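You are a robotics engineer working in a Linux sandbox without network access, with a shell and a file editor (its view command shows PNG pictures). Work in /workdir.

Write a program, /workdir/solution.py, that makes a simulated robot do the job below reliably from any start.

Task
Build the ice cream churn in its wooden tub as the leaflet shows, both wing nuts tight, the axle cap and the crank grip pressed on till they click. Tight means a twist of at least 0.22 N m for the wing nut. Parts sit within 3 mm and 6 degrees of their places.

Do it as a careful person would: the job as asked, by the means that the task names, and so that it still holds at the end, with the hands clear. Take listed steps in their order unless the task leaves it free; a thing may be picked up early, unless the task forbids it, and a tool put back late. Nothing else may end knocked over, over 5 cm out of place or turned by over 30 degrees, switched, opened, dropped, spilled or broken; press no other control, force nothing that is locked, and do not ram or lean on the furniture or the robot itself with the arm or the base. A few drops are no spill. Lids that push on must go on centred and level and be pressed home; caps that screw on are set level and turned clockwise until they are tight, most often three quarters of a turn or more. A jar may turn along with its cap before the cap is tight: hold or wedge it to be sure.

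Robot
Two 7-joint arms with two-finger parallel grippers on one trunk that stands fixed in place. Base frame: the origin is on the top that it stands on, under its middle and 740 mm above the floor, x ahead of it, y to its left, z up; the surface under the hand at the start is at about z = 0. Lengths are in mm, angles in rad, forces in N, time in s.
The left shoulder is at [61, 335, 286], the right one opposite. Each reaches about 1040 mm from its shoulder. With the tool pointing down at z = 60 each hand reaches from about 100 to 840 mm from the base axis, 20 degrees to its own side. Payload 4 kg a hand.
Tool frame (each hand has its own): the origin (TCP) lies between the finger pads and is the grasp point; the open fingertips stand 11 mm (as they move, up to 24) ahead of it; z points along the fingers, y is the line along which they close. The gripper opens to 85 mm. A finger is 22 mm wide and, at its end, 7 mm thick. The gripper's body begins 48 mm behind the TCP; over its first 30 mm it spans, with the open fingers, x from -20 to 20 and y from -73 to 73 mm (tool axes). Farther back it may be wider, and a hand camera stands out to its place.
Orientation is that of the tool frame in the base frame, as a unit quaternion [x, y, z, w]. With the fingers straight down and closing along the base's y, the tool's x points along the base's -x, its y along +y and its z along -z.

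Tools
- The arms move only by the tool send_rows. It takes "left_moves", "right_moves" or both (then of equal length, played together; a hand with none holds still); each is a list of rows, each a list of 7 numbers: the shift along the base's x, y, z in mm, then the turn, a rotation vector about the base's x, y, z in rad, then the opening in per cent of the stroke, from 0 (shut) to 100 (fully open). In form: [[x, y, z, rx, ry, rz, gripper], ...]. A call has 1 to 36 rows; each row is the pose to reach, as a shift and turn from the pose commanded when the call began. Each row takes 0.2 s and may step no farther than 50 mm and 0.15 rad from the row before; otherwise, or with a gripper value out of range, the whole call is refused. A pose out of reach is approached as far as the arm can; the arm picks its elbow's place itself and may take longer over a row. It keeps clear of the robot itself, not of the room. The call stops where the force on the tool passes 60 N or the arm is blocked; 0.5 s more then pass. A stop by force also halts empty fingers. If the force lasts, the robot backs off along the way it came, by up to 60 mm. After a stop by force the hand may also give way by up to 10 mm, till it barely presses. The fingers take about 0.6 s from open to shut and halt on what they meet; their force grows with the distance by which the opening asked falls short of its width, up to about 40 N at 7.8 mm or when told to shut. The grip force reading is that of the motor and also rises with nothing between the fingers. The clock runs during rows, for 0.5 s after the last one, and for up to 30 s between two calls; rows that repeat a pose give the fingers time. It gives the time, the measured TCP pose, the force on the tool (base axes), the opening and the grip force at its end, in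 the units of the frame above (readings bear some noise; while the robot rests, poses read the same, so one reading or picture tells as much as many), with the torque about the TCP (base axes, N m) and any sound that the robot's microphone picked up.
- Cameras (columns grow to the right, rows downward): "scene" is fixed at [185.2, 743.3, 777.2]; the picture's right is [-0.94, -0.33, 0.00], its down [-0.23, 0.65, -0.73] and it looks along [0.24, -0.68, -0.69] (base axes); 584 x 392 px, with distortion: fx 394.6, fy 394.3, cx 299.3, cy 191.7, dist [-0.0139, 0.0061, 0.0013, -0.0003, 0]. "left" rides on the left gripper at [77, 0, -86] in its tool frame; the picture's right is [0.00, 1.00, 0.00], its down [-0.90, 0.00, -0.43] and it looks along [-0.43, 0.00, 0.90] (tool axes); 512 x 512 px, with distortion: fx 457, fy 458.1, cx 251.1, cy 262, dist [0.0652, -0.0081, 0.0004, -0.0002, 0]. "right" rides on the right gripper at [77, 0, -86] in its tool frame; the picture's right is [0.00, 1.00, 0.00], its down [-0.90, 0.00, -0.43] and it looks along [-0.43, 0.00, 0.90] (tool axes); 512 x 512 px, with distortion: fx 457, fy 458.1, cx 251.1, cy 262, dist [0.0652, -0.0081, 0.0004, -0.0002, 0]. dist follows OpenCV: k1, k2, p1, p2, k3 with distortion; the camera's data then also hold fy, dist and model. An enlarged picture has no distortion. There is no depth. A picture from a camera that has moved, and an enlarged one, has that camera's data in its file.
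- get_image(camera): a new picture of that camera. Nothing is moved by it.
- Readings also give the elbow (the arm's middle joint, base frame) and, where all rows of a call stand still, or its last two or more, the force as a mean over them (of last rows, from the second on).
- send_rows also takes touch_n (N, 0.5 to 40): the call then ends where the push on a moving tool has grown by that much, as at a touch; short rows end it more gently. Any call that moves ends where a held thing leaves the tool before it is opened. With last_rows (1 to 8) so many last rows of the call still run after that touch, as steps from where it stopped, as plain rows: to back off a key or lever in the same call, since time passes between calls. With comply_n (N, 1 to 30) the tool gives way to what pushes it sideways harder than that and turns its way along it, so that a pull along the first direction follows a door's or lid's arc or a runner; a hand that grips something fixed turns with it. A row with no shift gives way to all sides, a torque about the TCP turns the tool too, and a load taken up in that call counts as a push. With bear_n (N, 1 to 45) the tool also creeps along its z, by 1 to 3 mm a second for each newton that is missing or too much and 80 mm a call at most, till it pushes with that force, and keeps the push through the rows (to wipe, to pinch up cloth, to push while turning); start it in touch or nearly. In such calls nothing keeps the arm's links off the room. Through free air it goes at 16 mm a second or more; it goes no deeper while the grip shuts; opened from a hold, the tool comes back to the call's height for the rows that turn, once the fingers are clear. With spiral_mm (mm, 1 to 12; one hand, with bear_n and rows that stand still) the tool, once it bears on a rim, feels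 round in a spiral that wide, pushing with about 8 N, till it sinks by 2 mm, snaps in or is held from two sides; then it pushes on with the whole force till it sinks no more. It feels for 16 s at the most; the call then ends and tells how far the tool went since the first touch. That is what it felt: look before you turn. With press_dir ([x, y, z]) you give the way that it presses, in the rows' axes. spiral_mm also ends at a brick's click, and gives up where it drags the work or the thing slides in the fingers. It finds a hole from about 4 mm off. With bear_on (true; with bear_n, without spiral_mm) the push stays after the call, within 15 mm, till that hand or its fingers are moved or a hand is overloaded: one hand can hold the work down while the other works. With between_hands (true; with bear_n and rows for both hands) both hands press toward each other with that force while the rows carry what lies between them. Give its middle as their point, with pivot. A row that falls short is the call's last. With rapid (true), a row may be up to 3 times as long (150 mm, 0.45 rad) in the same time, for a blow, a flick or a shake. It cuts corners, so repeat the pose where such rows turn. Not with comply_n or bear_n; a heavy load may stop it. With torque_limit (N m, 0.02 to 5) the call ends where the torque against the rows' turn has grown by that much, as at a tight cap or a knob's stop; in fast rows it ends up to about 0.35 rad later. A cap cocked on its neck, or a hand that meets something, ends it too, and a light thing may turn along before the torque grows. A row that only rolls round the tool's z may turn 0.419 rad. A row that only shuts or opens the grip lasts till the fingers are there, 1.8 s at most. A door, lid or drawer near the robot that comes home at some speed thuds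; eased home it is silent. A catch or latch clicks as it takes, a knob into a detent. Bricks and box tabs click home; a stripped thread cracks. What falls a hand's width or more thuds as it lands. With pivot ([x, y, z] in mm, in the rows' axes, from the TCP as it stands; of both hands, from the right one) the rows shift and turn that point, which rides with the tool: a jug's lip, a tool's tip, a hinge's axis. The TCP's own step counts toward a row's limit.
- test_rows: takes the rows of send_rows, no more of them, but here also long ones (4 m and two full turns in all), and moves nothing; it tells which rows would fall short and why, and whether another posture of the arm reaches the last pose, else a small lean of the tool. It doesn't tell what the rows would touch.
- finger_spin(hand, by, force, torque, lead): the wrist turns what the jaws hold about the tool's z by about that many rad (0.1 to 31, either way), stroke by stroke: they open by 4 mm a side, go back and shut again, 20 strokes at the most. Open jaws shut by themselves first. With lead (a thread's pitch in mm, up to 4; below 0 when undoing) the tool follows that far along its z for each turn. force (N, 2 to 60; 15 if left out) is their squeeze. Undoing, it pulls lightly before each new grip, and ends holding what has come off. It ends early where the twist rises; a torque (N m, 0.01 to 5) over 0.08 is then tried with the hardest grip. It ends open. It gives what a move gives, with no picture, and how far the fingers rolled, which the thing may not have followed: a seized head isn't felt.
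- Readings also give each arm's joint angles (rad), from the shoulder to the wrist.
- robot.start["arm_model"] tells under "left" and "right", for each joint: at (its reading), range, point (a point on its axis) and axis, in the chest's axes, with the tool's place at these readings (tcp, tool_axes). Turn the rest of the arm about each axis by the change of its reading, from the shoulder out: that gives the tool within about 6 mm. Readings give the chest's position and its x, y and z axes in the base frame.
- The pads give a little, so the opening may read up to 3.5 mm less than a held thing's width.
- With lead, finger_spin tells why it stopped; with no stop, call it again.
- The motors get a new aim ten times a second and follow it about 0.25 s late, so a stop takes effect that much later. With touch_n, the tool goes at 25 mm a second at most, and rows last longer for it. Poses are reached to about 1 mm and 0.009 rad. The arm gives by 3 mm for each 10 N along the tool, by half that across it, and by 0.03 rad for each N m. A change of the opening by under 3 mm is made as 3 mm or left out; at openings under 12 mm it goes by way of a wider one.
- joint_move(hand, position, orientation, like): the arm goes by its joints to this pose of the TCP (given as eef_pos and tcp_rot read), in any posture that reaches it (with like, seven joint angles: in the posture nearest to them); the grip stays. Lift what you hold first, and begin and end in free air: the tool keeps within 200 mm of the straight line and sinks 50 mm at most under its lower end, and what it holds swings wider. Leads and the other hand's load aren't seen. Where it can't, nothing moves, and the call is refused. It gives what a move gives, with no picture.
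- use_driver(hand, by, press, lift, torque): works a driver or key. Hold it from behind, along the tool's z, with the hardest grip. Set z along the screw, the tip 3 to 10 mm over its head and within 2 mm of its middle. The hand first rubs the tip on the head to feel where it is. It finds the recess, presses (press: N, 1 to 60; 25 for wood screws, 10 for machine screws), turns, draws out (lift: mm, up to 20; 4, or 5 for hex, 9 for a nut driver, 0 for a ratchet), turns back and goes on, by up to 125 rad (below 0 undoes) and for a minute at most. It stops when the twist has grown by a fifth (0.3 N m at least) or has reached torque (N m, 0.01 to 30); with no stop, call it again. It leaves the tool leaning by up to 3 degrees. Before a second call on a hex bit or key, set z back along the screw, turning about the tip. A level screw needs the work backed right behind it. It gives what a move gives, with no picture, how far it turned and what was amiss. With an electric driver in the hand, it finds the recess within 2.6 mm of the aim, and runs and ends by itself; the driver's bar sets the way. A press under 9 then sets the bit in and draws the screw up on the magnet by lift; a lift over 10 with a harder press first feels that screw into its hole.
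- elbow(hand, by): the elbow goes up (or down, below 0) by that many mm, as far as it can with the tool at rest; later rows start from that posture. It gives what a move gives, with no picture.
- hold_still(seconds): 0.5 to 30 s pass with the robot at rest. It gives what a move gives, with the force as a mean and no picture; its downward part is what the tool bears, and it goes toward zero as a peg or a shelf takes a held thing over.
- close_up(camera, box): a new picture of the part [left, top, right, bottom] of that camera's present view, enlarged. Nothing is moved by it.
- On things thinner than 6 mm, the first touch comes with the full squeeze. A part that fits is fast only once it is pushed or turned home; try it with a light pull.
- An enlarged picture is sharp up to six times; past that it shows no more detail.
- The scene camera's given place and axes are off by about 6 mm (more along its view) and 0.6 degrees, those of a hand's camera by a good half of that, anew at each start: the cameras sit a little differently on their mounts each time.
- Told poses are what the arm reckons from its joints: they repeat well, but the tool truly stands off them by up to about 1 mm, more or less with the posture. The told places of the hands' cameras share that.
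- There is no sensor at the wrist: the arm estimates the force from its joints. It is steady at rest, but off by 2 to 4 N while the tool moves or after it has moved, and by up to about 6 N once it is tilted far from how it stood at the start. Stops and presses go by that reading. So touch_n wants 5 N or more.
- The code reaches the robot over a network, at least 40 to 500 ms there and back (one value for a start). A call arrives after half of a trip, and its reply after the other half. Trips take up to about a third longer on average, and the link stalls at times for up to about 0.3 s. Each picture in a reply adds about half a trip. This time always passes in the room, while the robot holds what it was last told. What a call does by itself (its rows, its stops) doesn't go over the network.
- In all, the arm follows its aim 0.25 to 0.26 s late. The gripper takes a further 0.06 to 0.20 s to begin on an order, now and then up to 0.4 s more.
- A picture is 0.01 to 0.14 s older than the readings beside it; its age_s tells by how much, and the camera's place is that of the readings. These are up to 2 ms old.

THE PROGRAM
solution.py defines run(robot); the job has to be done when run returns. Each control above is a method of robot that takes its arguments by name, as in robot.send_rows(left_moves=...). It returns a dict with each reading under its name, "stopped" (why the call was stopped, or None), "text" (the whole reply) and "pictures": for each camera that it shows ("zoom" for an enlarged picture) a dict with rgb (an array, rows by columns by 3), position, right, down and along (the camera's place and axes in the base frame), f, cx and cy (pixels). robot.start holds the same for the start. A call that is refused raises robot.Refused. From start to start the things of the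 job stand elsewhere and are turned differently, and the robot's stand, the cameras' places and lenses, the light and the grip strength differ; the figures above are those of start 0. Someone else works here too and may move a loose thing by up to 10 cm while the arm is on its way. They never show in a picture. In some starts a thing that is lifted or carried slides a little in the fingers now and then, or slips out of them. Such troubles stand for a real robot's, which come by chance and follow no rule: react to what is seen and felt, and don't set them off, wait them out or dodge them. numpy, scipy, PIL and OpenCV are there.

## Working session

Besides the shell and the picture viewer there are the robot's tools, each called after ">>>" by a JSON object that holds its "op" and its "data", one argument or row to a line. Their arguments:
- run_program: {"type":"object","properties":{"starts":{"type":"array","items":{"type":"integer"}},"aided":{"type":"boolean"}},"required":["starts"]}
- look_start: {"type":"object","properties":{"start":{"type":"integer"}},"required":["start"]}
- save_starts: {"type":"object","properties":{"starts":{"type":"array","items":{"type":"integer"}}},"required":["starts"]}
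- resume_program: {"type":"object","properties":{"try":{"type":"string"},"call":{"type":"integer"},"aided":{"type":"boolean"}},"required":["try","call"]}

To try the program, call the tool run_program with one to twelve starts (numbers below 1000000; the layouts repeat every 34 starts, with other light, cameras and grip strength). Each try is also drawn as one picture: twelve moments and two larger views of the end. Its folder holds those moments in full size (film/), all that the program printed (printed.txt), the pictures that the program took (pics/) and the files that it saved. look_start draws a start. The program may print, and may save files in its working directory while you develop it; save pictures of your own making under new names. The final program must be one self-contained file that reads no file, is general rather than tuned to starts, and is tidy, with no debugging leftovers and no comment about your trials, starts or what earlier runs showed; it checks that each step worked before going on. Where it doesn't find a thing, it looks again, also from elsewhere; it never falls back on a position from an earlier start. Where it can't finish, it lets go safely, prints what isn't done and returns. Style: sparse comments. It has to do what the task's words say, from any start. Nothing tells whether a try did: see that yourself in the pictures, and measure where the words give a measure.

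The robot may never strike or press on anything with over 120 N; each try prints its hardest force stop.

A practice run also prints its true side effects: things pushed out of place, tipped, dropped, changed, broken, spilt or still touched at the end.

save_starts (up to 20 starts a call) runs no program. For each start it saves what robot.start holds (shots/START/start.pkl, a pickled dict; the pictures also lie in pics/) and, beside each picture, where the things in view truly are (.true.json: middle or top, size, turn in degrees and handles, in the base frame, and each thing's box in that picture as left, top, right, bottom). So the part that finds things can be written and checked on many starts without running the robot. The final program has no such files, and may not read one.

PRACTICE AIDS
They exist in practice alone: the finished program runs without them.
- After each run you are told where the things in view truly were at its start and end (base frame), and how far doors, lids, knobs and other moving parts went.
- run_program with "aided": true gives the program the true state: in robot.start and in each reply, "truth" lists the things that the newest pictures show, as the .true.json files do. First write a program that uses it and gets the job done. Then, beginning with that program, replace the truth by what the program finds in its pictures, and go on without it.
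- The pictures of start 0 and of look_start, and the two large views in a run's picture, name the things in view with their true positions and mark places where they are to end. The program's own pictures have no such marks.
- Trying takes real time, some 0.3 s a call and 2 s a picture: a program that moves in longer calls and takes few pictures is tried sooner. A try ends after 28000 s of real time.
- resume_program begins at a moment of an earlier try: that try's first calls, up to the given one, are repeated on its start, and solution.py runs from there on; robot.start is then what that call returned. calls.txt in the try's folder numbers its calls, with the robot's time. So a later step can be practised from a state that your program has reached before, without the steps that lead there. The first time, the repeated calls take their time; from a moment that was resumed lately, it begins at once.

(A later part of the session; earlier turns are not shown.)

```bash
cd /workdir; cat dev/p4_view.py
```

```text
# ---------------------------------------------------------------- pictures

class Camera:
    """What a pinhole camera at pose T can see past the things that block it."""

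    def __init__(self, T, f, centre, size, blockers):
        self.T, self.f, self.centre, self.size, self.blockers = T, f, np.array(centre), np.array(size), blockers

    @property
    def eye(self):
        return self.T[:3, 3]

    def depth(self, points):
        return (points - self.eye) @ self.T[:3, 2]

    def project(self, points):
        q = (points - self.eye) @ self.T[:3, :3]
        return self.centre + self.f * q[..., :2] / np.maximum(q[..., 2:], 1.0)

    def inside(self, uv, margin=6):
        return ((uv > margin) & (uv < self.size - 1 - margin)).all(-1)

    def on_plane(self, uv, z):
        uv = np.asarray(uv, float)
        ray = np.concatenate([(uv - self.centre) / self.f, np.ones_like(uv[..., :1])], -1) @ self.T[:3, :3].T
        return self.eye + ray * ((z - self.eye[2]) / np.minimum(ray[..., 2:], -0.02))

    def scale(self, point):
        """Pixels per mm at a point."""
        return self.f / max(self.depth(point), 1.0)

    def sees(self, points, others=()):
        seen = self.inside(self.project(points))
        for shape, T in [*self.blockers, *others]:
            back = inv(T)
            seen[seen] = ~shape.hides(apply(back, points[seen]), apply(back, self.eye))
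        return seen

    def edges_of(self, shape, T, others=(), most=1000):
        """The edge samples of a shape at pose T that should be in sight."""
        rows = shape.samples(apply(inv(T), self.eye))
        rows = rows[::len(rows) // most + 1]
        p = apply(T, rows[:, :3])
        across = np.linalg.norm(np.cross(rows[:, 3:6] @ T[:3, :3].T, unit(p - self.eye)), axis=1)
        return rows[self.sees(p, [(shape, T), *others]) & (across > 0.3)]

    def trace(self, rows, T):
        """Pixels of edge samples, and the normals of the edges there."""
        p = apply(T, rows[:, :3])
        uv = self.project(p)
        t = unit(self.project(p + 0.1 * rows[:, 3:6] @ T[:3, :3].T) - uv)
        return uv, np.c_[t[:, 1], -t[:, 0]]


class View(Camera):
    """A picture without distortion, and the camera that took it."""

    def __init__(self, picture, T, blockers):
        self.rgb = picture["rgb"]
        super().__init__(T, picture["f"], (picture["cx"], picture["cy"]), self.rgb.shape[1::-1], blockers)
        if "dist" in picture:
            lens, plain = (np.array([[self.f, 0, self.centre[0]], [0, fy, self.centre[1]], [0, 0, 1]])
                           for fy in (picture["fy"], self.f))
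            dist = np.array(picture["dist"], float)
            maps = cv2.initUndistortRectifyMap(lens, dist, None, plain, self.rgb.shape[1::-1], cv2.CV_32FC1)
            self.rgb = cv2.remap(self.rgb, *maps, cv2.INTER_CUBIC, borderMode=cv2.BORDER_REPLICATE)
        self.log = cv2.GaussianBlur(np.log(self.rgb.astype(np.float32) + 20), (0, 0), 0.8)
        gx, gy = (cv2.Sobel(self.log, cv2.CV_32F, *d, scale=1 / 8) for d in ((1, 0), (0, 1)))
        a, b, c = (gx * gx).sum(2), (gy * gy).sum(2), (gx * gy).sum(2)
        self.energy = a + b
        self.faint = float(np.clip(3 * np.sqrt(np.percentile(self.energy, 35)), 0.012, 0.04))
        self.fields = {0: np.dstack([a - b, 2 * c]) / (self.energy + self.faint ** 2)[..., None]}

    def tones(self):
        """How much brighter, redder, bluer and busier than the bare table each pixel is."""
        r, g, b = self.log.transpose(2, 0, 1)
        tones = np.dstack([(r + g + b) / 3, r - g, b - g])
        small = cv2.resize(tones, (48, 48), interpolation=cv2.INTER_AREA)
        usual = np.median(small[:36].reshape(-1, 3), 0)
        table = np.clip(median_filter(small, (17, 17, 1)), usual - (0.35, 0.06, 0.06), usual + (0.35, 0.06, 0.06))
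        bright, red, blue = np.float32(tones - cv2.resize(cv2.blur(table, (5, 5)), r.shape[::-1])).transpose(2, 0, 1)
        busy = cv2.GaussianBlur(self.energy / (self.energy + 0.04 ** 2), (0, 0), 1.5)
        return dict(bright=np.clip(bright, -0.95, 0.35), red=red, blue=blue, busy=busy)

    def pick(self, image, uv):
        uv = uv.astype(np.float32)
        return cv2.remap(image, uv[..., 0], uv[..., 1], cv2.INTER_LINEAR, borderMode=cv2.BORDER_REPLICATE)

    def find_edges(self, uv, normal, reach):
        """Offset to the clearest edge near each pixel along its normal, and that edge's strength."""
        s = np.arange(-np.ceil(reach) - 2, np.ceil(reach) + 2.1, 0.5)
        line = uv[:, None] + normal[:, None] * s[:, None]
        side = np.c_[-normal[:, 1], normal[:, 0]][:, None]
        colour = sum(self.pick(self.log, line + k * side) for k in (-1.5, 0, 1.5)) / 3
        slope = np.linalg.norm(colour[:, 4:] - colour[:, :-4], axis=2) / 2
        s = s[3:-3]
        before, here, after = slope[:, :-2], slope[:, 1:-1], slope[:, 2:]
        merit = np.sqrt(here) * np.exp(-0.5 * (s / (0.7 * reach)) ** 2) * ((here >= before) & (here > after))
        k = merit.argmax(1)
        i = np.arange(len(k))
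        bend = np.minimum(before[i, k] - 2 * here[i, k] + after[i, k], -1e-9)
        offset = s[k] + np.clip(0.25 * (before[i, k] - after[i, k]) / bend, -0.5, 0.5)
        return offset, here[i, k] * (merit[i, k] > 0)

    def measure(self, rows, T, reach):
        """For each edge sample: its place, the shift that moves it across its edge, its miss and its weight."""
        p = apply(T, rows[:, :3])
        uv, normal = self.trace(rows, T)
        scale = self.scale(p.mean(0))
        offset, strength = self.find_edges(uv, normal, max(reach * scale, 1.5))
        slope = np.stack([((self.project(p + 0.01 * e) - uv) * normal).sum(1) / 0.01 for e in np.eye(3)], 1)
        weight = strength ** 2 / (strength ** 2 + self.faint ** 2) * self.inside(uv)
        return p, slope / scale, offset / scale, weight

    def field(self, blur):
        """Edge direction at each pixel (as the doubled angle), faint edges counting less."""
        blur = max(0.5, round(2 * blur) / 2)
        if blur not in self.fields:
            self.fields[blur] = cv2.GaussianBlur(self.fields[0], (0, 0), blur)
        return self.fields[blur]

    def agreement(self, uv, normal, blur):
        """How well the picture has an edge at each of these pixels with these normals, from -1 to 1."""
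        return (self.pick(self.field(blur), uv) * doubled(normal)).sum(2)

    def score(self, shape, T, others=(), slack=0.15, strict=False):
        """How well a shape's edges show; if strict, its worst side or direction counts for half."""
        rows = self.edges_of(shape, T, others)
        if len(rows) < 12:
            return 0.0
        uv, normal = self.trace(rows, T)
        agrees = self.agreement(uv[None], normal, slack * self.scale(T[:3, 3]))[0]
        if not strict:
            return float(agrees.mean())
        ways, slant = circle(1)[:48:6].T, doubled(normal)
        rarity = 1 / ((np.maximum(slant @ slant.T, 0) ** 2).mean(1) + 0.05)
        groups = np.c_[((uv - uv.mean(0)) @ ways > 0) * rarity[:, None], np.maximum(slant @ ways, 0) + 0.02]
        return float(agrees.mean() + (agrees @ groups / (groups.sum(0) + 1e-9)).min()) / 2


def doubled(normal):
    return np.c_[normal[:, 0] ** 2 - normal[:, 1] ** 2, 2 * normal[:, 0] * normal[:, 1]]


def twist_columns(frame, points, slope):
    """How the misses change with a small shift and turn in the given frame."""
    local = slope @ frame[:3, :3]
    return np.c_[local, np.cross(apply(inv(frame), points), local)]


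def robust_step(A, miss, weight, sigma, state, reach):
    """A least-squares step that ignores outliers and is drawn toward a zero state."""
    step, prior = np.zeros(len(sigma)), 1 / np.maximum(sigma, 1e-7) ** 2
    for width in (2, 1, 0.5, 0.35):
        w = weight / (1 + ((miss - A @ step) / (width * reach)) ** 2) ** 2
        step = np.linalg.solve(A.T @ (A * w[:, None]) + np.diag(prior), A.T @ (w * miss) - prior * state)
    return step


def refine(views, shape, T, sigma, reach=3.0, others=(), frame=None):
    """Fits a pose to the edges in some pictures; sigma tells how free it is in the frame's six ways."""
    frame = pose(T[:3, 3]) if frame is None else frame
    state, fitted, edges = np.zeros(6), T, None
    for k, span in enumerate(np.geomspace(reach, max(0.6, 1.2 / views[0].scale(T[:3, 3])), 6)):
        edges = edges if k % 3 else [view.edges_of(shape, fitted, others) for view in views]
        found = [view.measure(rows, fitted, span) for view, rows in zip(views, edges) if len(rows) >= 12]
        if not found:
            return T
        p, slope, miss, weight = map(np.concatenate, zip(*found))
        weight *= EDGE_TRUST * len(found) / len(p)
        state += robust_step(twist_columns(frame, p, slope), miss, weight, np.array(sigma, float), state, span)
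        fitted = frame @ nudge(state) @ inv(frame) @ T
    return fitted


def pad_offset(views, tools):
    """Roughly how far a camera sits from its told place, going by the open fingers in its pictures."""
    offsets, scores = np.mgrid[-11:12, -11:12, -15:16:3].reshape(3, -1).T, 0
    for view, tool in zip(views, tools):
        uv = view.project(apply(tool, PADS.edges[:, :3]) - (offsets @ view.T[:3, :3].T)[:, None])
        scores += view.agreement(uv, view.trace(PADS.edges, tool)[1], 2.0).mean(1)
    return offsets[scores.argmax()]


def calibrate(views, tools, T, others):
    """The error of a camera's mount, and the tub's pose, from several pictures of the tub and the open fingers."""
    count, told, frame = len(views), [view.T for view in views], pose(T[:3, 3])
    sigma = np.r_[ON_TABLE, [5] * 3, [0.007] * 3, [0.1] * 3 * count]
    state = np.r_[np.zeros(6), pad_offset(views, tools), np.zeros(3 + 3 * count)]
    views[1].T = told[1] @ nudge(state[6:12])
    T = search(views[1], TUB.shape, turn(Z * (yaw_of(T) - 0.1)), 0.2, T[:3, 3], 18, others)[1]
    for span in (9, 7, 5, 4, 3, 2, 1.5, 1, 0.8, 0.8):
        tub, blocks = frame @ nudge(state[:6]) @ inv(frame) @ T, []
        for k, (view, tool) in enumerate(zip(views, tools)):
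            view.T = pose(state[12:].reshape(-1, 3)[k]) @ told[k] @ nudge(state[6:12])
            for rows, at, afar in ((view.edges_of(TUB.shape, tub, others), tub, 1), (PADS.edges, tool, 0)):
                p, slope, miss, weight = view.measure(rows, at, span if afar else min(span / 2, 1.2))
                jitter = np.kron(np.eye(count)[k], -slope)
                columns = np.c_[afar * twist_columns(frame, p, slope), -twist_columns(view.T, p, slope), afar * jitter]
                blocks.append((columns, miss, weight * 10 * EDGE_TRUST / len(p)))
        state += robust_step(*map(np.concatenate, zip(*blocks)), sigma, state, span)
    return nudge(state[6:12]), frame @ nudge(state[:6]) @ inv(frame) @ T


def best_shift(view, shape, T, radius, step, others=()):
    """Slides a pose over the table to where the picture's edges agree best with it."""
    rows = view.edges_of(shape, T, others, most=170)
    if len(rows) < 15:
        return -1.0, T
    span = np.arange(-radius, radius + step / 2, step)
    shifts = raised([p for p in itertools.product(span, span) if norm(p) < radius + step / 2], 0)
    uv = view.project(apply(T, rows[:, :3]) + shifts[:, None])
    scores = view.agreement(uv, view.trace(rows, T)[1], 0.5 * step * view.scale(T[:3, 3])).mean(1)
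    return scores.max() * len(rows) / (len(rows) + 10), pose(shifts[scores.argmax()]) @ T


def search(view, shape, rest, period, centre, radius, others=()):
    """The best fit of a shape that rests near a point, turned any way about the upright."""
    middle = apply(rest, shape.sparse.mean(0)) * (1, 1, 0)
    extent = np.linalg.norm((apply(rest, shape.sparse) - middle)[:, :2], axis=1).max()
    finest = max(0.8, 1.3 / view.scale(centre))
    step = max(radius / 5, finest)
    yaws = np.linspace(0, period, int(period * extent / step / 2) + 1, endpoint=False)
    poses = [flat(*centre[:2], yaw) @ pose(-middle) @ rest for yaw in yaws]
    found = [best_shift(view, shape, T, radius, step) for T in poses]
    while step > 1.5 * finest:
        radius, step = step, max(step / 2.5, finest)
        yaws = np.array([0, -2, 2][:3 if period else 1]) * step / extent
        poses = [T for _, T in sorted(found, key=lambda f: -f[0])[:4]]
        poses = [about(apply(T, shape.sparse.mean(0)), Z * yaw) @ T for T in poses for yaw in yaws]
        found = [best_shift(view, shape, T, radius, step) for T in poses]
    poses = [T for _, T in sorted(found, key=lambda f: -f[0])[:2]]
    poses = [refine([view], shape, T, (20, 20, 0, 0, 0, bool(period)), 2 * step, others) for T in poses]
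    return max(((view.score(shape, T, others), T) for T in poses), key=lambda f: f[0])


def pinpoint(view, shape, T, point, yaws, others):
    """The score and pose of a small feature that lies within a few mm of where it is expected."""
    poses = [about(point, Z * yaw) @ T for yaw in yaws]
    T = max((best_shift(view, shape, T, 4.0, 0.3, others) for T in poses), key=lambda found: found[0])[1]
    T = refine([view], shape, T, (1, 1, 0, 0, 0, 0.05 * (len(yaws) > 1)), 0.6, others, pose(point))
    return view.score(shape, T, others), T


def patches(view, kind, free, most, height):
    """Places at this height where the picture has a patch of this kind's colour and size."""
    like = np.exp(-0.5 * sum(((view.tones[name] - tone) / spread) ** 2 for name, (tone, spread) in kind.tones.items())) * free
    width = kind.blob[0]
    sigma = 0.3 * width * view.scale(view.on_plane(np.array(like.shape) / 2, height))
    shrink = max(1, int(sigma / 2.5))
    like = cv2.resize(like, None, fx=1 / shrink, fy=1 / shrink, interpolation=cv2.INTER_AREA)
    inner, outer = (cv2.GaussianBlur(like, (0, 0), k * sigma / shrink) for k in (1, 2.2))
    if width < 35:
        r = int(3 * sigma / shrink) + 1
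        outer = (outer + cv2.dilate(inner, cv2.circle(np.zeros((2 * r + 1,) * 2, np.uint8), (r, r), r, 1))) / 2
    response = inner - outer
    j, i = np.nonzero((response == cv2.dilate(response, np.ones((7, 7)))) & (response > 0.03))
    order = np.argsort(-response[j, i])[:most]
    return view.on_plane((np.c_[i, j][order] + 0.5) * shrink - 0.5, height)


def uncovered(view, scenery, balls):
    """The pixels that show neither the fingers nor any of these things and balls."""
    free = np.ones(view.rgb.shape[:2], np.uint8)
    for ball in balls[view.depth(balls[:, :3]) > 2 * balls[:, 3]]:
        u, v = view.project(ball[:3])
        cv2.circle(free, (int(u), int(v)), int(0.85 * ball[3] * view.scale(ball[:3])), 0, -1)
    for shape, T in [*view.blockers, *scenery]:
        points = apply(T, shape.sparse)
        if view.depth(points).min() > 5:
            hull = cv2.convexHull(np.clip(view.project(points), -5000, 5000).astype(np.int32))
            cv2.fillConvexPoly(free, hull, 0)
    return cv2.erode(free, np.ones((5, 5), np.uint8))


def locate(view, kind, rest, centre, radius, others=(), strict=False):
    """The score and pose of a part that rests near a point."""
    upright = abs(rest[2, 2]) > 0.99
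    T = search(view, kind.shape, rest, kind.period if upright else 2 * PI, centre, radius, others)[1]
    guises = [refine([view], kind.shape, T @ guise, ON_TABLE, 2.0, others) for guise in kind.guises if upright]
    score, T = max(((view.score(kind.shape, T, others, strict=strict), T) for T in [T, *guises]), key=lambda f: f[0])
    return score * min(1.0, 1.25 * view.sees(apply(T, kind.shape.sparse), others).mean()), T


EDGE_TRUST = 300.0
ON_TABLE = (20, 20, 0, 0, 0, 1)
```

```bash
cd /workdir; cat dev/p5_arm.py dev/p6_rig.py
```

```text
# ---------------------------------------------------------------- the arms

class Arm:
    """Kinematics of one arm, which works with its elbow straight up."""

    def __init__(self, hand, start):
        model = start["arm_model"][hand]
        chest = pose(start["chest position"], np.transpose(start["chest axes"]))
        self.points = apply(chest, model["point"])
        self.axes = unit(model["axis"]) @ chest[:3, :3].T
        self.tool = chest @ pose(model["tcp"], Rotation.from_matrix(np.transpose(model["tool_axes"])).as_matrix())
        for k in reversed(range(7)):
            back = self.joint(k, -model["at"][k])
            self.points[k + 1:] = apply(back, self.points[k + 1:])
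            self.axes[k + 1:] = self.axes[k + 1:] @ back[:3, :3].T
            self.tool = back @ self.tool
        self.low, self.high = np.transpose(model["range"]) + np.outer((1, -1), JOINT_MARGINS)
        self.root = flat(*self.points[0, :2], heading(self.axes[1]) - PI / 2, self.points[1, 2])
        self.signs = np.sign((self.axes @ self.root[:3, :3])[range(7), (2, 1, 2, 1, 2, 1, 2)])
        self.upper, self.fore, self.reach = np.diff([*self.points[1::2, 2], self.tool[2, 3]])
        self.offset = apply(inv(self.root), self.tool[:3, 3])[1]

    def joint(self, k, angle):
        T = turn(self.axes[k] * angle)
        T[:3, 3] = self.points[k] - T[:3, :3] @ self.points[k]
        return T

    def place(self, q):
        """The tool's pose, and where shoulder, elbow and wrist are."""
        T, bends = np.eye(4), []
        for k in range(7):
            T = T @ self.joint(k, q[k])
            if k % 2:
                bends.append(apply(T, self.points[k]))
        return T @ self.tool, bends

    def solve(self, T):
        """The joint angles that put the tool at T, or None."""
        x, y, z = apply(inv(self.root), T[:3, 3] - self.reach * T[:3, 2])
        out = np.sqrt(max(x * x + y * y - self.offset ** 2, 0))
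        cos = (out * out + z * z - self.upper ** 2 - self.fore ** 2) / (2 * self.upper * self.fore)
        if out < 80 or abs(cos) > 1:
            return None
        bearing, elbow = np.arctan2(y, x) - np.arctan2(self.offset, out), np.arccos(cos)
        lean = np.arctan2(out, z) - np.arctan2(self.fore * np.sin(elbow), self.upper + self.fore * cos)
        forearm = self.root @ turn(Z * bearing) @ turn(Y * (lean + elbow))
        R = forearm[:3, :3].T @ T[:3, :3] @ self.tool[:3, :3].T @ self.root[:3, :3]
        s = 1 if R[0, 2] > -0.3 * abs(R[1, 2]) else -1
        wrist = np.arctan2(s * R[1, 2], s * R[0, 2]), s * np.arccos(min(R[2, 2], 1)), np.arctan2(s * R[2, 1], -s * R[2, 0])
        q = self.signs * (bearing, lean, 0, elbow, *wrist)
        return q if (q > self.low).all() and (q < self.high).all() and abs(q[5]) > 0.2 else None


JOINT_MARGINS = (0.1, 0.1, 0.1, 0.1, 0.1, 0.08, 0.2)

def other(hand):
    return HANDS[hand == "left"]


def finger_tip(width):
    """How far the fingertips stand ahead of the TCP at this opening."""
    return np.sqrt(57.15 ** 2 - (width / 2 - 4.9) ** 2) - 32.44


@functools.cache
def gripper_balls(width):
    """Balls (x, y, z, radius) in the tool frame that fill the gripper, its camera and the wrist."""
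    half, tip = width / 2, finger_tip(width)
    finger = [(x, half + 3.5, tip - back, 4) for x in (-7.5, 0, 7.5) for back in (4, 11, 18)]
    finger += [(x, half + out, tip - back, r) for x in (-6, 6) for out, back, r in ((6, 26, 7), (10, 35, 10))]
    finger += [(0, half + 15, tip - 48, 16), (0, 42 + half / 3, -64, 18), (0, 24, -68, 21), (0, 20, -100, 38)]
    body = [(0, 0, -68, 21), (75, 0, -95, 28), (45, 0, -110, 28), (0, 0, -135, 42), (0, 0, -185, 78), (0, 0, -260, 50)]
    return np.r_[finger, np.multiply(finger, (1, -1, 1, 1)), body]


def moved_balls(T, balls):
    return np.c_[apply(T, balls[:, :3]), balls[:, 3]]


def strung(a, b, r, count):
    return raised(np.linspace(a, b, count), r)


TRUNK = np.r_[strung((0, 0, 0), (0, 0, 70), 50, 4), strung((-90, 0, 110), (50, 0, 110), 38, 7),
              strung((-50, 0, 130), (-150, 0, 850), 28, 26), [(-170, 0, 950, 110)]]
FOLDED = np.array([0, -0.3, 0, 0.5, 0, 1.2, 0])
STROKE = 85.2


class Rig:
    """The two arms, moved clear of all that is known to stand in the room."""

    def __init__(self, robot):
        self.robot, self.now, self.tools = robot, {}, {}
        self.note(robot.start)
        self.arms = {h: Arm(h, robot.start) for h in HANDS}
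        self.lens = {h: robot.start["pictures"][h] for h in HANDS}
        self.told_mount = {h: inv(self.tool(h)) @ pose(p["position"], self.axes_of(p)) for h, p in self.lens.items()}
        self.mount = dict(self.told_mount)
        self.opening = {h: STROKE for h in HANDS}
        columns = [strung(a.root[:3, 3] * (1, 1, 0), a.root[:3, 3], 56, 8) for a in self.arms.values()]
        idle = {h: np.r_[self.arm_balls(h, FOLDED), strung(*self.arms[h].place(FOLDED)[1][:2], 66, 10)] for h in HANDS}
        self.fixed = {h: np.concatenate([TRUNK, *columns, idle[other(h)]]) for h in HANDS}
        self.folded = set()
        self.things = []
        self.wall = None
        self.aimed = {h: self.tool(h)[:3, 3] for h in HANDS}
        self.hand, self.heard = HANDS[0], ""
        self.held = self.hold = self.squeezed = None

    def call(self, name, **arguments):
        try:
            reply = getattr(self.robot, name)(**arguments)
        except self.robot.Refused as refusal:
            raise Refused(f"{name} was refused: {refusal}")
        self.note(reply)
        self.heard += str(reply.get("heard") or "")
        if self.held and (self.width(self.hand) < 0.45 * self.squeezed or "left the tool" in (reply["stopped"] or "")):
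            part, self.held = self.held, None
            part.T, self.aimed[self.hand] = self.load, self.tool(self.hand)[:3, 3]
            raise Lost(f"the {part.name} left the fingers")
        return reply

    def note(self, reply):
        self.now = reply
        for hand in HANDS:
            self.tools[hand] = pose(reply[hand + "_eef_pos"], Rotation.from_quat(reply[hand + "_tcp_rot"]).as_matrix())

    def tool(self, hand):
        return self.tools[hand]

    def joints(self, hand):
        return np.array(self.now[hand + "_joint angles"])

    def width(self, hand):
        return self.now[hand + "_grip_width"]

    def push(self, hand):
        return self.now[hand + "_wrist_force"][2]

    def twist(self, hand):
        return self.now[hand + "_ft_torque"][2]

    @property
    def clicked(self):
        return "snap" in self.heard or "click" in self.heard

    @staticmethod
    def axes_of(picture):
        return Rotation.from_matrix(np.c_[picture["right"], picture["down"], picture["along"]]).as_matrix()

    @property
    def load(self):
        """The pose of the held part."""
        return self.tool(self.hand) @ self.hold

    def scenery(self, *but):
        """Shapes and poses of all known things that are not in the hand."""
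        return [(t.shape, t.T) for t in self.things if t.T is not None and t is not self.held and t not in but]

    def in_sight(self, *but):
        """The scenery and the held part."""
        return self.scenery(*but) + ([(self.held.shape, self.load)] if self.held else [])

    def clearance(self, hand, balls, but=(), floor=0.0):
        """The least distance of these balls from the room, the trunk and the other arm."""
        centres, radii = balls[:, :3], balls[:, 3]
        gap = min((centres[:, 2] - radii).min() - floor, 60.0)
        if self.wall is not None:
            gap = min(gap, (-apply(inv(self.wall), centres)[:, 1] - radii).min())
        fixed = self.fixed[hand]
        gap = min(gap, (cdist(centres, fixed[:, :3]) - radii[:, None] - fixed[:, 3]).min())
        for shape, T in self.scenery(*but):
            local = apply(inv(T), centres)
            near = np.linalg.norm(local - np.clip(local, *shape.box), axis=1) - radii < gap
            if near.any():
                gap = min(gap, (shape.tree.query(local[near])[0] - radii[near]).min())
        return gap

    def arm_balls(self, hand, q, opening=STROKE):
        T, (shoulder, elbow, wrist) = self.arms[hand].place(q)
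        links = strung((shoulder + elbow) / 2, elbow, 58, 5), strung(elbow, wrist, 56, 7)
        return np.concatenate([*links, moved_balls(T, gripper_balls(round(opening)))])

    def way_clearance(self, hand, stops):
        """The least clearance of the arm and its load between these postures."""
        balls = []
        for a, b in zip(stops, stops[1:] + stops[-1:]):
            count = int(abs(b - a) @ (40, 40, 25, 30, 15, 15, 5)) + 1
            for q in np.linspace(a, b, count, endpoint=False):
                balls.append(self.arm_balls(hand, q, max(self.width(hand), self.opening[hand])))
                if self.held:
                    balls.append(raised(apply(self.arms[hand].place(q)[0] @ self.hold, self.held.shape.sparse), 3))
        return self.clearance(hand, np.concatenate(balls))

    def can_pass(self, hand, tools, gap):
        """Whether the arm can go straight from one of these poses to the next."""
        stops = [self.arms[hand].solve(T) for T in tools]
        if any(q is None for q in stops) or any(abs(a - b).max() > 1.5 for a, b in zip(stops, stops[1:])):
            return False
        return self.way_clearance(hand, stops) > gap

    def lifted(self, hand, q, level):
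        """A posture with the tool higher up: straight up if it can be, else drawn in or raised by the shoulder."""
        arm = self.arms[hand]
        T = arm.place(q)[0]
        inward, rise = (arm.root - T)[:3, 3] * (1, 1, 0), level - T[2, 3]
        swung = np.clip(q - arm.signs * (0, min(rise / norm(inward), 0.6), 0, 0, 0, 0, 0), arm.low, arm.high)
        for back in (0, 30, 60, 100, 150, 220):
            higher = arm.solve(pose(unit(inward) * back + Z * rise) @ T)
            if higher is not None and abs(higher - q).max() < 1.6:
                return max((higher, swung), key=lambda p: self.way_clearance(hand, [q, p])) if back else higher
        return swung

    def detour(self, hand, start, goal, gap):
        """A way through postures picked at random, grown from both ends."""
        arm, random, trees = self.arms[hand], np.random.default_rng(0), ([[start]], [[goal]])
        for side in (0, 1) * 400:
            near = trees[side][random.integers(len(trees[side]))]
            q = np.clip(near[-1] + random.normal(0, 0.2, 7) * (1, 1, 0, 1, 1, 1, 1), arm.low, arm.high)
            if self.way_clearance(hand, [near[-1], q]) > gap:
                trees[side].append([*near, q])
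                far = min(trees[1 - side], key=lambda path: norm(path[-1] - q))
                if self.way_clearance(hand, [q, far[-1]]) > gap:
                    return [*near, q, *far[::-1]][::-1 if side else 1]
        raise Trouble("there is no clear way")

    def route(self, hand, start, goal):
        """The lowest way between two postures that keeps well clear."""
        wanted = min(30, *(self.way_clearance(hand, [q]) - 3 for q in (start, goal)))
        low = min(self.arms[hand].place(q)[0][2, 3] for q in (start, goal))
        best = -np.inf, None
        for rise in (0, 50, 100, 160, 230, 320, 420):
            stops = [self.lifted(hand, q, low + rise) for q in (start, goal) if self.arms[hand].place(q)[0][2, 3] < low + rise]
            stops = [start, *stops, goal]
            gap = self.way_clearance(hand, stops)
            if gap >= wanted:
                return stops
            best = max(best, (gap, stops), key=lambda option: option[0])
        return best[1] if best[0] >= min(wanted, 5) else self.detour(hand, start, goal, min(wanted, 5))

    def swing(self, hand, start, goal):
        """A joint move, in pieces where the tool would stray, an outstretched arm would lag, or the robot refuses."""
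        arm = self.arms[hand]
        path = np.array([arm.place(q)[0][:3, 3] for q in np.linspace(start, goal, 9)])
        strays = np.linalg.norm(path - np.linspace(path[0], path[-1], 9), axis=1).max() > 130
        sinks = path[:, 2].min() < path[[0, -1], 2].min() - 25
        lags = norm((arm.place(start)[1][2] - arm.root[:3, 3])[:2]) > 650 and start[1] - goal[1] > 0.12
        T = arm.place(goal)[0]
        if not (strays or sinks or lags):
            with contextlib.suppress(Refused):
                quaternion = Rotation.from_matrix(T[:3, :3]).as_quat().tolist()
                self.call("joint_move", hand=hand, position=T[:3, 3].tolist(), orientation=quaternion, like=goal.tolist())
                self.aimed[hand] = T[:3, 3]
                return self.check_move(hand)
        if abs(goal - start).max() > 0.12:
            self.swing(hand, start, (start + goal) / 2)
            self.swing(hand, (start + goal) / 2, goal)
        else:
            self.glide(hand, T, touch_n=20)
            self.check_move(hand)

    def check_move(self, hand):
        if reason := self.now["stopped"]:
            self.call("hold_still", seconds=1.5)
            self.aimed[hand] = self.tool(hand)[:3, 3]
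            raise Trouble(f"the arm {reason}")

    def go(self, hand, goal):
        for q in self.route(hand, self.joints(hand), goal)[1:]:
            if abs(q - self.joints(hand)).max() > 0.004:
                self.swing(hand, self.joints(hand), q)

    def fold(self, hand):
        if hand not in self.folded:
            self.go(hand, np.r_[FOLDED[:6], np.clip(self.joints(hand)[6], -2.8, 2.8)])
            self.folded.add(hand)

    def travel(self, hand, T):
        """Takes the tool to T through free air, with the other arm folded away."""
        goal = self.arms[hand].solve(T)
        if goal is None:
            raise Trouble("a pose is out of reach")
        self.fold(other(hand))
        self.folded.discard(hand)
        self.hand = hand
        self.go(hand, goal)

    def rows(self, hand, rows, **options):
        """Plays rows of shifts and turns, and keeps count of the commanded position."""
        percent = float(np.clip(100 * self.opening[hand] / STROKE, 0, 100))
        origin, step = self.aimed[hand], np.array(rows[-1][:3], float)
        self.call("send_rows", **{hand + "_moves": [[*map(float, row), percent] for row in rows]}, **options)
        if self.now["stopped"]:
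            step = unit(step) * (unit(step) @ (self.tool(hand)[:3, 3] - origin))
        self.aimed[hand] = origin + step

    def glide(self, hand, T, pace=25.0, **options):
        """Takes the tool to T along a straight line; of the arm's present miss, half is taken to last."""
        here = self.tool(hand)
        origin = here[:3, 3] + np.clip((self.aimed[hand] - here[:3, 3]) / 2, -1.2, 1.2)
        step = np.r_[T[:3, 3] - origin, rotvec(T @ inv(here))]
        count = min(int(max(norm(step[:3]) / pace, norm(step[3:]) / 0.12)) + 1, 36)
        self.rows(hand, np.linspace(0, step, count + 1)[1:], **options)

    def roll(self, hand, angle, pace, rise=0.0, **options):
        """Turns the tool about the upright."""
        self.rows(hand, np.linspace(0, (0, 0, rise, 0, 0, angle), int(abs(angle) / pace) + 2)[1:], **options)

    def set_fingers(self, hand, opening):
        self.opening[hand] = opening
        self.rows(hand, np.zeros((1, 6)))

    def lift_clear(self, hand):
        """Raises the hand and its load straight up till they are clear of all things, as far as the arm reaches."""
        start = goal = self.tool(hand)
        for rise in (10, 20, 30, 50, 80, 110, 140, 170, 200):
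            q = self.arms[hand].solve(shift(z=rise) @ start)
            if q is None:
                break
            goal = shift(z=rise) @ start
            if rise >= 30 and self.way_clearance(hand, [q]) > 9:
                break
        self.glide(hand, goal, pace=10, touch_n=20)
        self.check_move(hand)

    def camera_at(self, hand, tool):
        """The hand's camera as it would see from this tool pose."""
        lens, width = self.lens[hand], self.width(hand)
        blockers = [(FINGER, tool @ turn(Z * a) @ shift(0, width / 2, finger_tip(width))) for a in (0, PI)]
        return Camera(tool @ self.mount[hand], lens["f"], (lens["cx"], lens["cy"]), lens["rgb"].shape[1::-1], blockers)

    def view(self, hand, around=None):
        """A picture from the hand's camera, enlarged round the given points if there are any."""
        if around is None:
            picture = self.robot.get_image(camera=hand)["pictures"][hand]
        else:
            camera = self.camera_at(hand, self.tool(hand))
            full = camera.size.min()
            uv = np.clip(camera.project(around), 0, full)
            side = int(np.clip(1.15 * np.ptp(uv, axis=0).max() + 20, full / 5, full))
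            left, top = (int(c) for c in np.clip((uv.min(0) + uv.max(0) - side) / 2, 0, full - side))
            picture = self.robot.close_up(camera=hand, box=[left, top, left + side, top + side])["pictures"]["zoom"]
        # The camera's axes are told with more digits than the tool's.
        self.tools[hand] = pose(self.tool(hand)[:3, 3], self.axes_of(picture) @ self.told_mount[hand][:3, :3].T)
        camera = self.camera_at(hand, self.tool(hand))
        return View(picture, camera.T, camera.blockers)

    def vantage(self, hand, eye, target, roll=0.0):
        """The tool pose that looks from eye to target, with the picture's top away from the arm's base."""
        along = unit(np.subtract(target, eye))
        right = unit(np.cross(along, way(heading(eye - self.arms[hand].root[:3, 3]) + roll)))
        return pose(eye, np.c_[right, np.cross(along, right), along]) @ inv(self.mount[hand])
```

```bash
cd /workdir; cat dev/p7_plan.py dev/p8_scout.py
```

```text
# ---------------------------------------------------------------- planning

# A part goes down to its seat in the tub through one or two mouths. A mouth belongs to a host, lies at
# some height and is entered when the part is at another; size is how much of the host to look at there.
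Step = collections.namedtuple("Step", "kind seat mouths")
Mouth = collections.namedtuple("Mouth", "host height entry size play keyed", defaults=[False])
SHAFT, AXLE, STUD = Mouth(PADDLE, 188, 188, 13, 0.6), Mouth(BRIDGE, 211, 211, 10, 0.8), Mouth(TUB, 180, 183, 8, 0.8)
POCKET, TEETH = Mouth(TUB, 75, 75, 0, 1.5), Mouth(BRIDGE, 188, 188, 0, 0)
# Pressing the grip onto a crank that overhangs would lever the crank off. So the crank goes on half a turn
# back, where it sags onto the small gear, and is cranked forward at the end; what it drives starts back as well.
SAG, LAG = about((15, 0, 0), Y * 0.085), PI / 3
STEPS = (
    Step(BLOCK, shift(0, 66, 12), [POCKET]),
    Step(BLOCK, shift(0, -66, 12), [POCKET]),
    Step(CAN, shift(0, 0, 12), [Mouth(TUB, 22, 22, 0, 1.2)]),
    Step(PADDLE, flat(0, 0, LAG, 16.5), [Mouth(CAN, 140, 140, 50, 3), Mouth(CAN, 22, 23, 0, 1.0)]),
    Step(COVER, shift(0, 0, 134), [SHAFT._replace(entry=182, play=1.2), Mouth(CAN, 140, 140, 50, 1.0)]),
    Step(BRIDGE, shift(0, 0, 160), [Mouth(TUB, 188, 188, 0, 2), Mouth(TUB, 180, 180, 0, 0.8)]),
    Step(NUT, shift(112, 0, 170), [STUD]),
    Step(NUT, shift(-112, 0, 170), [STUD]),
    Step(BUSH, shift(0, 0, 160), [SHAFT, Mouth(BRIDGE, 170, 170, 10, 0.7)]),
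    Step(SMALL_GEAR, flat(0, 0, LAG, 178), [SHAFT._replace(keyed=True)]),
    Step(LARGE_GEAR, shift(48, 0, 178), [AXLE, TEETH]),
    Step(CRANK, flat(48, 0, PI, 192), [AXLE._replace(size=0), Mouth(LARGE_GEAR, 200, 200, 16, 0.7, True)]),
    Step(GRIP, shift(-14, 0, 200), [Mouth(CRANK, 222, 222, 10, 0.7)]),
    Step(CAP, shift(48, 0, 200), [AXLE]),
)
Plan = collections.namedtuple("Plan", "cost hand width grasp start goals")
WIDE, LOOSE = 16, 8
SLIGHT_TILTS = (0, 0.06, 0.15)
ALL_TILTS = (0, 0.15, 0.35, 0.6, 0.8, 1.0, 1.3, 1.55, 1.9, 2.2, 2.5, 2.8, 3.1)


def grasp_of(pinch, T, flip, tilt):
    """The tool's pose on a part that rests at T, its fingertips just clear of the table."""
    tool = T @ pose(pinch.middle) @ turn(Z * (pinch.heading - PI / 2 + flip)) @ turn(Y * (PI + tilt)) @ shift(z=pinch.depth)
    low = max(0.0, 1.5 + 11 * abs(tool[2, 0]) + (pinch.width + WIDE + 14) / 2 * abs(tool[2, 1]) - tool[2, 3])
    return inv(T) @ pose(low * (Z + 0.9 * tool[:3, 2] * (1, 1, 0))) @ tool @ shift(z=-finger_tip(pinch.width))


def relabel(kind, T, like):
    """The same pose, turned by the part's symmetry to be as near as it can to another."""
    angle = yaw_of(inv(T) @ like)
    return T @ turn(Z * (angle - wrap(angle, kind.period) if kind.period else angle))


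class Planner:
    """Chooses hands, grasps and, for parts that can't go straight to their seats, stops on the table."""

    def __init__(self, rig):
        self.rig = rig
        self.ground = None
        self.shunned = []

    def stance(self, hand, but, tool, opening, back, rise):
        """How awkward it is to stand at a tool pose and to come to it, and the joint angles there."""
        rig, arm = self.rig, self.rig.arms[hand]
        if abs(tool[2, 1]) > 0.36 or tool[2, 2] > -0.42:
            return None
        q = arm.solve(tool)
        nearby = [] if q is None else [arm.solve(tool @ shift(z=-back)), arm.solve(shift(z=rise) @ tool)]
        if q is None or any(p is None or abs(p - q).max() > 1.2 for p in nearby):
            return None
        balls = np.concatenate([rig.arm_balls(hand, q, opening), rig.arm_balls(hand, nearby[0], opening)])
        gap = rig.clearance(hand, balls, but, floor=-60)
        if gap < 1.5 or (balls[:, 2] - balls[:, 3] - 4 * (balls[:, 3] > 9)).min() < 0:
            return None
        strain = np.maximum(0.6 - np.minimum(q - arm.low, arm.high - q), 0).sum()
        failures = sum(abs(T - tool)[:3, :3].max() < 0.3 and norm((T - tool)[:3, 3]) < 10 for T in self.shunned)
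        return 3 * strain + 0.3 * max(0, 12 - gap) + 2 * angle_between(tool[:3, 2], -Z) + 12 * abs(tool[2, 1]) + 4 * failures, q

    def best(self, part, T, goals, rise, tilts, pinches, hands=HANDS):
        """The best hand and grasp to take a part from pose T to one of these poses."""
        plans = []
        for tilt in tilts if goals else ():
            for hand, (rank, pinch), flip, side in itertools.product(hands, enumerate(pinches), (0, PI), {tilt, -tilt}):
                starts = [(T @ S, grasp_of(pinch, T @ S, flip, side)) for S in part.kind.turns]
                starts = [(S, grasp, self.stance(hand, [part], S @ grasp, pinch.width + WIDE, 45, 30)) for S, grasp in starts]
                starts = [start for start in starts if start[2]]
                if not starts:
                    continue
                grasp = min(starts, key=lambda start: start[2][0])[1]
                starts = [start for start in starts if abs(start[1] - grasp).max() < 0.5]
                balls = moved_balls(grasp, gripper_balls(round(pinch.width + WIDE)))
                if (part.shape.tree.query(balls[:, :3])[0] - balls[:, 3]).min() < 0.5:
                    continue
                ends = [(G, self.stance(hand, [part], G @ grasp, pinch.width + LOOSE, 24, rise)) for G in goals]
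                ends = [end for end in ends if end[1]]
                for (start, _, (first, p)), (goal, (second, q)) in itertools.product(starts, ends):
                    cost = first + second + 0.3 * min(rank, 2) + 0.3 * abs(p - q).max() + 1.5 * (hand != self.rig.hand)
                    plans.append(Plan(cost, hand, pinch.width, grasp, start, [goal, *goals]))
            if plans:
                return min(plans, key=lambda plan: plan.cost)
        return None

    def spots(self, part):
        """Open places among those where things have stood, the handiest first."""
        rig, extent = self.rig, min(np.linalg.norm(part.shape.skin[:, :2], axis=1).max(), 50)
        grid = np.mgrid[tuple(map(slice, self.ground.min_bound, self.ground.max_bound, (30, 30)))].reshape(2, -1).T
        rated = []
        for spot in grid[self.ground.find_simplex(grid) >= 0]:
            balls = np.array([[*spot, 20, extent + 10], [*spot, 120, 50]])
            room = rig.clearance(rig.hand, balls, but=[part], floor=-200)
            reach = sum(max(0, abs(norm(spot - arm.root[:2, 3]) - 470) - 110) for arm in rig.arms.values())
            if room > 0:
                rated.append((0.15 * reach - room, *spot))
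        spots = []
        for _, *spot in sorted(rated):
            if all(norm(np.subtract(spot, known)) > 100 for known in spots):
                spots.append(spot)
        return spots[:7]

    def placings(self, part, spot, rest, period):
        """Poses in which a part can rest at a spot, clear of other things."""
        poses = [flat(*spot, yaw) @ rest for yaw in np.arange(0, period - 0.01, PI / 6)] or [flat(*spot, 0) @ rest]
        skins = [raised(apply(T, part.shape.sparse), 0) for T in poses]
        return [T for T, skin in zip(poses, skins) if self.rig.clearance(self.rig.hand, skin, [part], -200) > 12]

    def screwing_hands(self):
        """The elbow swings wide while the wrist rolls, so a hand near the wall must not do that."""
        return [h for h in HANDS if -apply(inv(self.rig.wall), self.rig.arms[h].root[:3, 3])[1] > 480]

    def steady(self, part, places, yaws, along):
        """The best hand and grasp to hold an upright round part and take it through these places without a turn."""
        pinch, options = part.kind.holds[0], []
        for hand, tilt, yaw in itertools.product(HANDS, (0, 0.15, -0.15, 0.35, -0.35), yaws):
            grasp = turn(Z * yaw) @ grasp_of(pinch, part.T, PI / 2, tilt)
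            stances = [self.stance(hand, [part, *along], pose(at) @ grasp, pinch.width + WIDE, 30, 10) for at in places]
            if all(stances):
                options.append((max(cost for cost, _ in stances) + 1.5 * (hand != self.rig.hand), hand, grasp))
        if not options:
            raise Trouble(f"the {part.name} is out of reach")
        return min(options, key=lambda option: option[0])[1:]

    def to_seat(self, part, T, step, seat):
        if lean_of(T) > 0.1:
            return None
        seats = [seat @ S for S in part.kind.turns]
        rise = step.mouths[0].entry - step.seat[2, 3] + 12
        if part.kind is NUT:
            return self.best(part, T, seats, rise, (0,), NUT.holds, self.screwing_hands())
        return self.best(part, T, seats, rise, SLIGHT_TILTS, part.kind.holds)

    def to_stop(self, part, step, seat):
        """A move to a place from which the part can go to its seat, or else can be stood up."""
        kind, spots = part.kind, self.spots(part)
        standing = [self.placings(part, spot, np.eye(4), kind.period) for spot in spots]
        tilts = sorted(ALL_TILTS, key=lambda tilt: abs(tilt - lean_of(part.T) / 2))
        for poses in standing:
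            goals = [T @ S for T in poses if self.to_seat(part, T, step, seat) for S in kind.turns]
            plan = self.best(part, part.T, goals, 30, tilts, kind.holds + kind.spare)
            if plan:
                return plan
        tilts.sort(key=lambda tilt: abs(tilt - lean_of(part.T)))
        for spot, poses in zip(spots, standing):
            goals = [T @ S for T in poses for S in kind.turns]
            lying = self.placings(part, spot, pose(-part.middle * (1, 1, 0)) @ part.T, 2 * PI)
            lying = [T @ S for T in lying if self.best(part, T, goals, 30, (0.8,), kind.holds) for S in kind.turns]
            plan = self.best(part, part.T, lying, 30, tilts, kind.holds + kind.spare)
            if plan:
                return plan
        raise Trouble(f"the {part.name} can't be taken from where it is")

# ---------------------------------------------------------------- finding things

FRONT = np.array([400.0, 0, 0])
NEAR_FIELDS = [(-250, 170), (-250, -140), (250, -140), (250, 170)]
FAR_FIELDS = [(0, -220), (-400, 0), (0, 220), (400, 0), (-420, 280), (-420, -280), (420, -280), (420, 280), (0, 0)]
BY_SIZE = (BRIDGE, CRANK, BLOCK, CAN, COVER, SMALL_GEAR, BUSH, GRIP, LARGE_GEAR, CAP, PADDLE, NUT)


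class Scout:
    """Finds the tub and the parts with the hands' cameras."""

    def __init__(self, rig):
        self.rig = rig
        self.tub, self.leaflet = Thing(TUB), Thing(LEAFLET)
        self.parts = [Thing(step.kind) for step in STEPS]
        self.tub.seat = np.eye(4)
        self.calibrated = set()
        rig.things = [self.tub, self.leaflet, *self.parts]

    def look_down(self, target, height, roll=0.0):
        """Takes a camera to where it sees the target from above, and tells whether it could."""
        rig = self.rig
        hands = [rig.hand] if rig.held else [rig.hand, other(rig.hand)]
        options = sorted(itertools.product((0, 0.15, 0.35, 0.55, 0.75), hands), key=lambda o: o[0] + 0.3 * (o[1] != rig.hand))
        for back, hand in options:
            for aim in (FRONT, rig.arms[hand].root[:3, 3]):
                T = rig.vantage(hand, target + height * (Z + back * way(heading(aim - target))), target, roll)
                if rig.can_pass(hand, [T], 20):
                    rig.travel(hand, T)
                    return True
        return False

    def find_tub(self):
        rig = self.rig
        for aside in (0, -150, 150):
            rig.travel(rig.hand, rig.vantage(rig.hand, FRONT + (0, 20, 700), FRONT + aside * Y))
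            view = rig.view(rig.hand)
            free = uncovered(view, [], rig.fixed[rig.hand])
            found = [locate(view, TUB, np.eye(4), centre, 45) for centre in patches(view, TUB, free, 4, TUB.blob[1])]
            score, T = max(found, key=lambda f: f[0], default=(0, None))
            if score > 0.7 * TUB.clarity:
                self.tub.T = T
                return
        raise Trouble("the tub is not to be seen")

    def find_leaflet(self):
        """The leaflet stands behind the tub, before the wall; that tells the tub's back from its front."""
        rig = self.rig
        sides = sorted((self.tub.T, self.tub.T @ turn(Z * PI)), key=lambda T: -T[0, 1])
        for roll, T in itertools.product((0, 0.6), sides):
            look = rig.vantage(rig.hand, FRONT + (0, 20, 650), apply(T, (0, 390, 130)), roll)
            if rig.can_pass(rig.hand, [look], 20):
                rig.travel(rig.hand, look)
                rest = turn(Z * (yaw_of(T) - 0.35))
                score, found = search(rig.view(rig.hand), LEAFLET.shape, rest, 0.7, apply(T, (0, 385, 0)), 130)
                if score > 0.7 * LEAFLET.clarity:
                    self.tub.T, self.leaflet.T, rig.wall = T, found, T @ shift(y=500)
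                    return
        raise Trouble("the leaflet is not to be seen")

    def move_churn(self, change):
        for thing in self.rig.things:
            if thing.seat is not None:
                thing.T = change @ thing.T

    def calibrate(self, hand):
        """Finds how the camera sits on its hand, from pictures of the tub."""
        rig, views, tools = self.rig, [], []
        if hand in self.calibrated:
            return
        centre = apply(self.tub.T, (0, 0, 80))
        outward = turn(Z * heading(centre - rig.arms[hand].root[:3, 3]))
        for roll in sorted((-1.8, 0, 1.8), key=lambda roll: roll * rig.joints(hand)[6]):
            poses = (pose(centre) @ outward @ turn(Y * (PI - lean)) @ turn(Z * (PI + roll)) @ shift(40, 0, -270)
                     for lean in (0, 0.15, 0.3, 0.5, 0.7, -0.2))
            T = next((T for T in poses if rig.can_pass(hand, [T], 20)), None)
            if T is not None:
                rig.travel(hand, T)
                views.append(rig.view(hand))
                tools.append(rig.tool(hand))
        if len(views) < 2:
            raise Trouble("the tub can't be looked at")
        error, T = calibrate(views, tools, self.tub.T, rig.scenery(self.tub))
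        rig.mount[hand] = rig.mount[hand] @ error
        self.move_churn(T @ inv(self.tub.T))
        self.calibrated.add(hand)

    def measure_tub(self):
        """Finds the tub again from above, after it may have moved."""
        rig, tub = self.rig, self.tub
        for roll in (0, 1.2, -1.2):
            if self.look_down(apply(tub.T, (0, 0, 100)), 360, roll):
                view, others = rig.view(rig.hand), rig.in_sight(tub)
                T = refine([view], TUB.shape, tub.T, ON_TABLE, 5.0, others)
                score = view.score(TUB.shape, T, others)
                if score < 0.7 * TUB.clarity:
                    score, T = search(view, TUB.shape, np.eye(4), PI, tub.T[:3, 3], 110, rig.in_sight(*rig.things))
                if score > 0.6 * TUB.clarity:
                    return self.move_churn(relabel(TUB, T, tub.T) @ inv(tub.T))
        raise Trouble("the tub is not to be seen")

    def confirm(self, part, T):
        """The score and pose of a part in an enlarged picture."""
        rig, kind = self.rig, part.kind
        points = apply(T, kind.shape.sparse)
        view = rig.view(rig.hand, np.r_[points - 8, points + 8])
        score, T = locate(view, kind, T, points.mean(0), 5, rig.scenery(), strict=True)
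        points = apply(T, kind.shape.sparse)
        apart = rig.clearance(rig.hand, raised(points, 0), floor=-200)
        doubt = sum(norm(points.mean(0) - place) < 15 for place in part.mirages)
        return (score - 0.1 * doubt) * (apart > 0.5), T

    def scan(self, parts, fallen):
        """Looks for these parts in the present view; fallen ones may rest in any way."""
        rig = self.rig
        view = rig.view(rig.hand)
        for part in sorted(parts, key=lambda part: BY_SIZE.index(part.kind)):
            kind, others, found = part.kind, rig.scenery(), []
            free = uncovered(view, others, rig.fixed[rig.hand])
            for rest in kind.rests if fallen or kind is GRIP else kind.rests[:1]:
                height = min(kind.blob[1], 0.7 * apply(rest, kind.shape.sparse)[:, 2].max())
                for centre in patches(view, kind, free, 8 if kind is NUT else 3, height):
                    found.append(locate(view, kind, rest, centre, 4 + 0.15 * np.ptp(kind.shape.box, axis=0).max(), others))
            found = sorted((f for f in found if f[0] > 0.35 * kind.clarity), key=lambda f: -f[0])
            score, T = max((self.confirm(part, T) for _, T in found[:4]), key=lambda f: f[0], default=(0, None))
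            if score > 0.78 * kind.clarity:
                part.T = T

    def find(self, parts, near=None):
        """Looks for parts till all are found: round a point if one is given, then over the whole table."""
        fields = [] if near is None else [(near * (1, 1, 0), 380, roll, True) for roll in (0, 1.5)]
        fields += [(apply(self.tub.T, (*at, 0)), 560, 0, near is not None) for at in NEAR_FIELDS]
        fields += [(apply(self.tub.T, (*at, 0)), 450, 0.8, True) for at in FAR_FIELDS + NEAR_FIELDS]
        for part in parts:
            part.T = None
        for target, height, roll, fallen in fields:
            if self.look_down(target, height, roll):
                self.scan([part for part in parts if part.T is None], fallen)
            if all(part.T is not None for part in parts):
                return
        raise Trouble("not found: " + ", ".join(part.name for part in parts if part.T is None))

    def survey(self):
        self.find_tub()
        self.find_leaflet()
        self.calibrate(self.rig.hand)
        self.find(self.parts)
```

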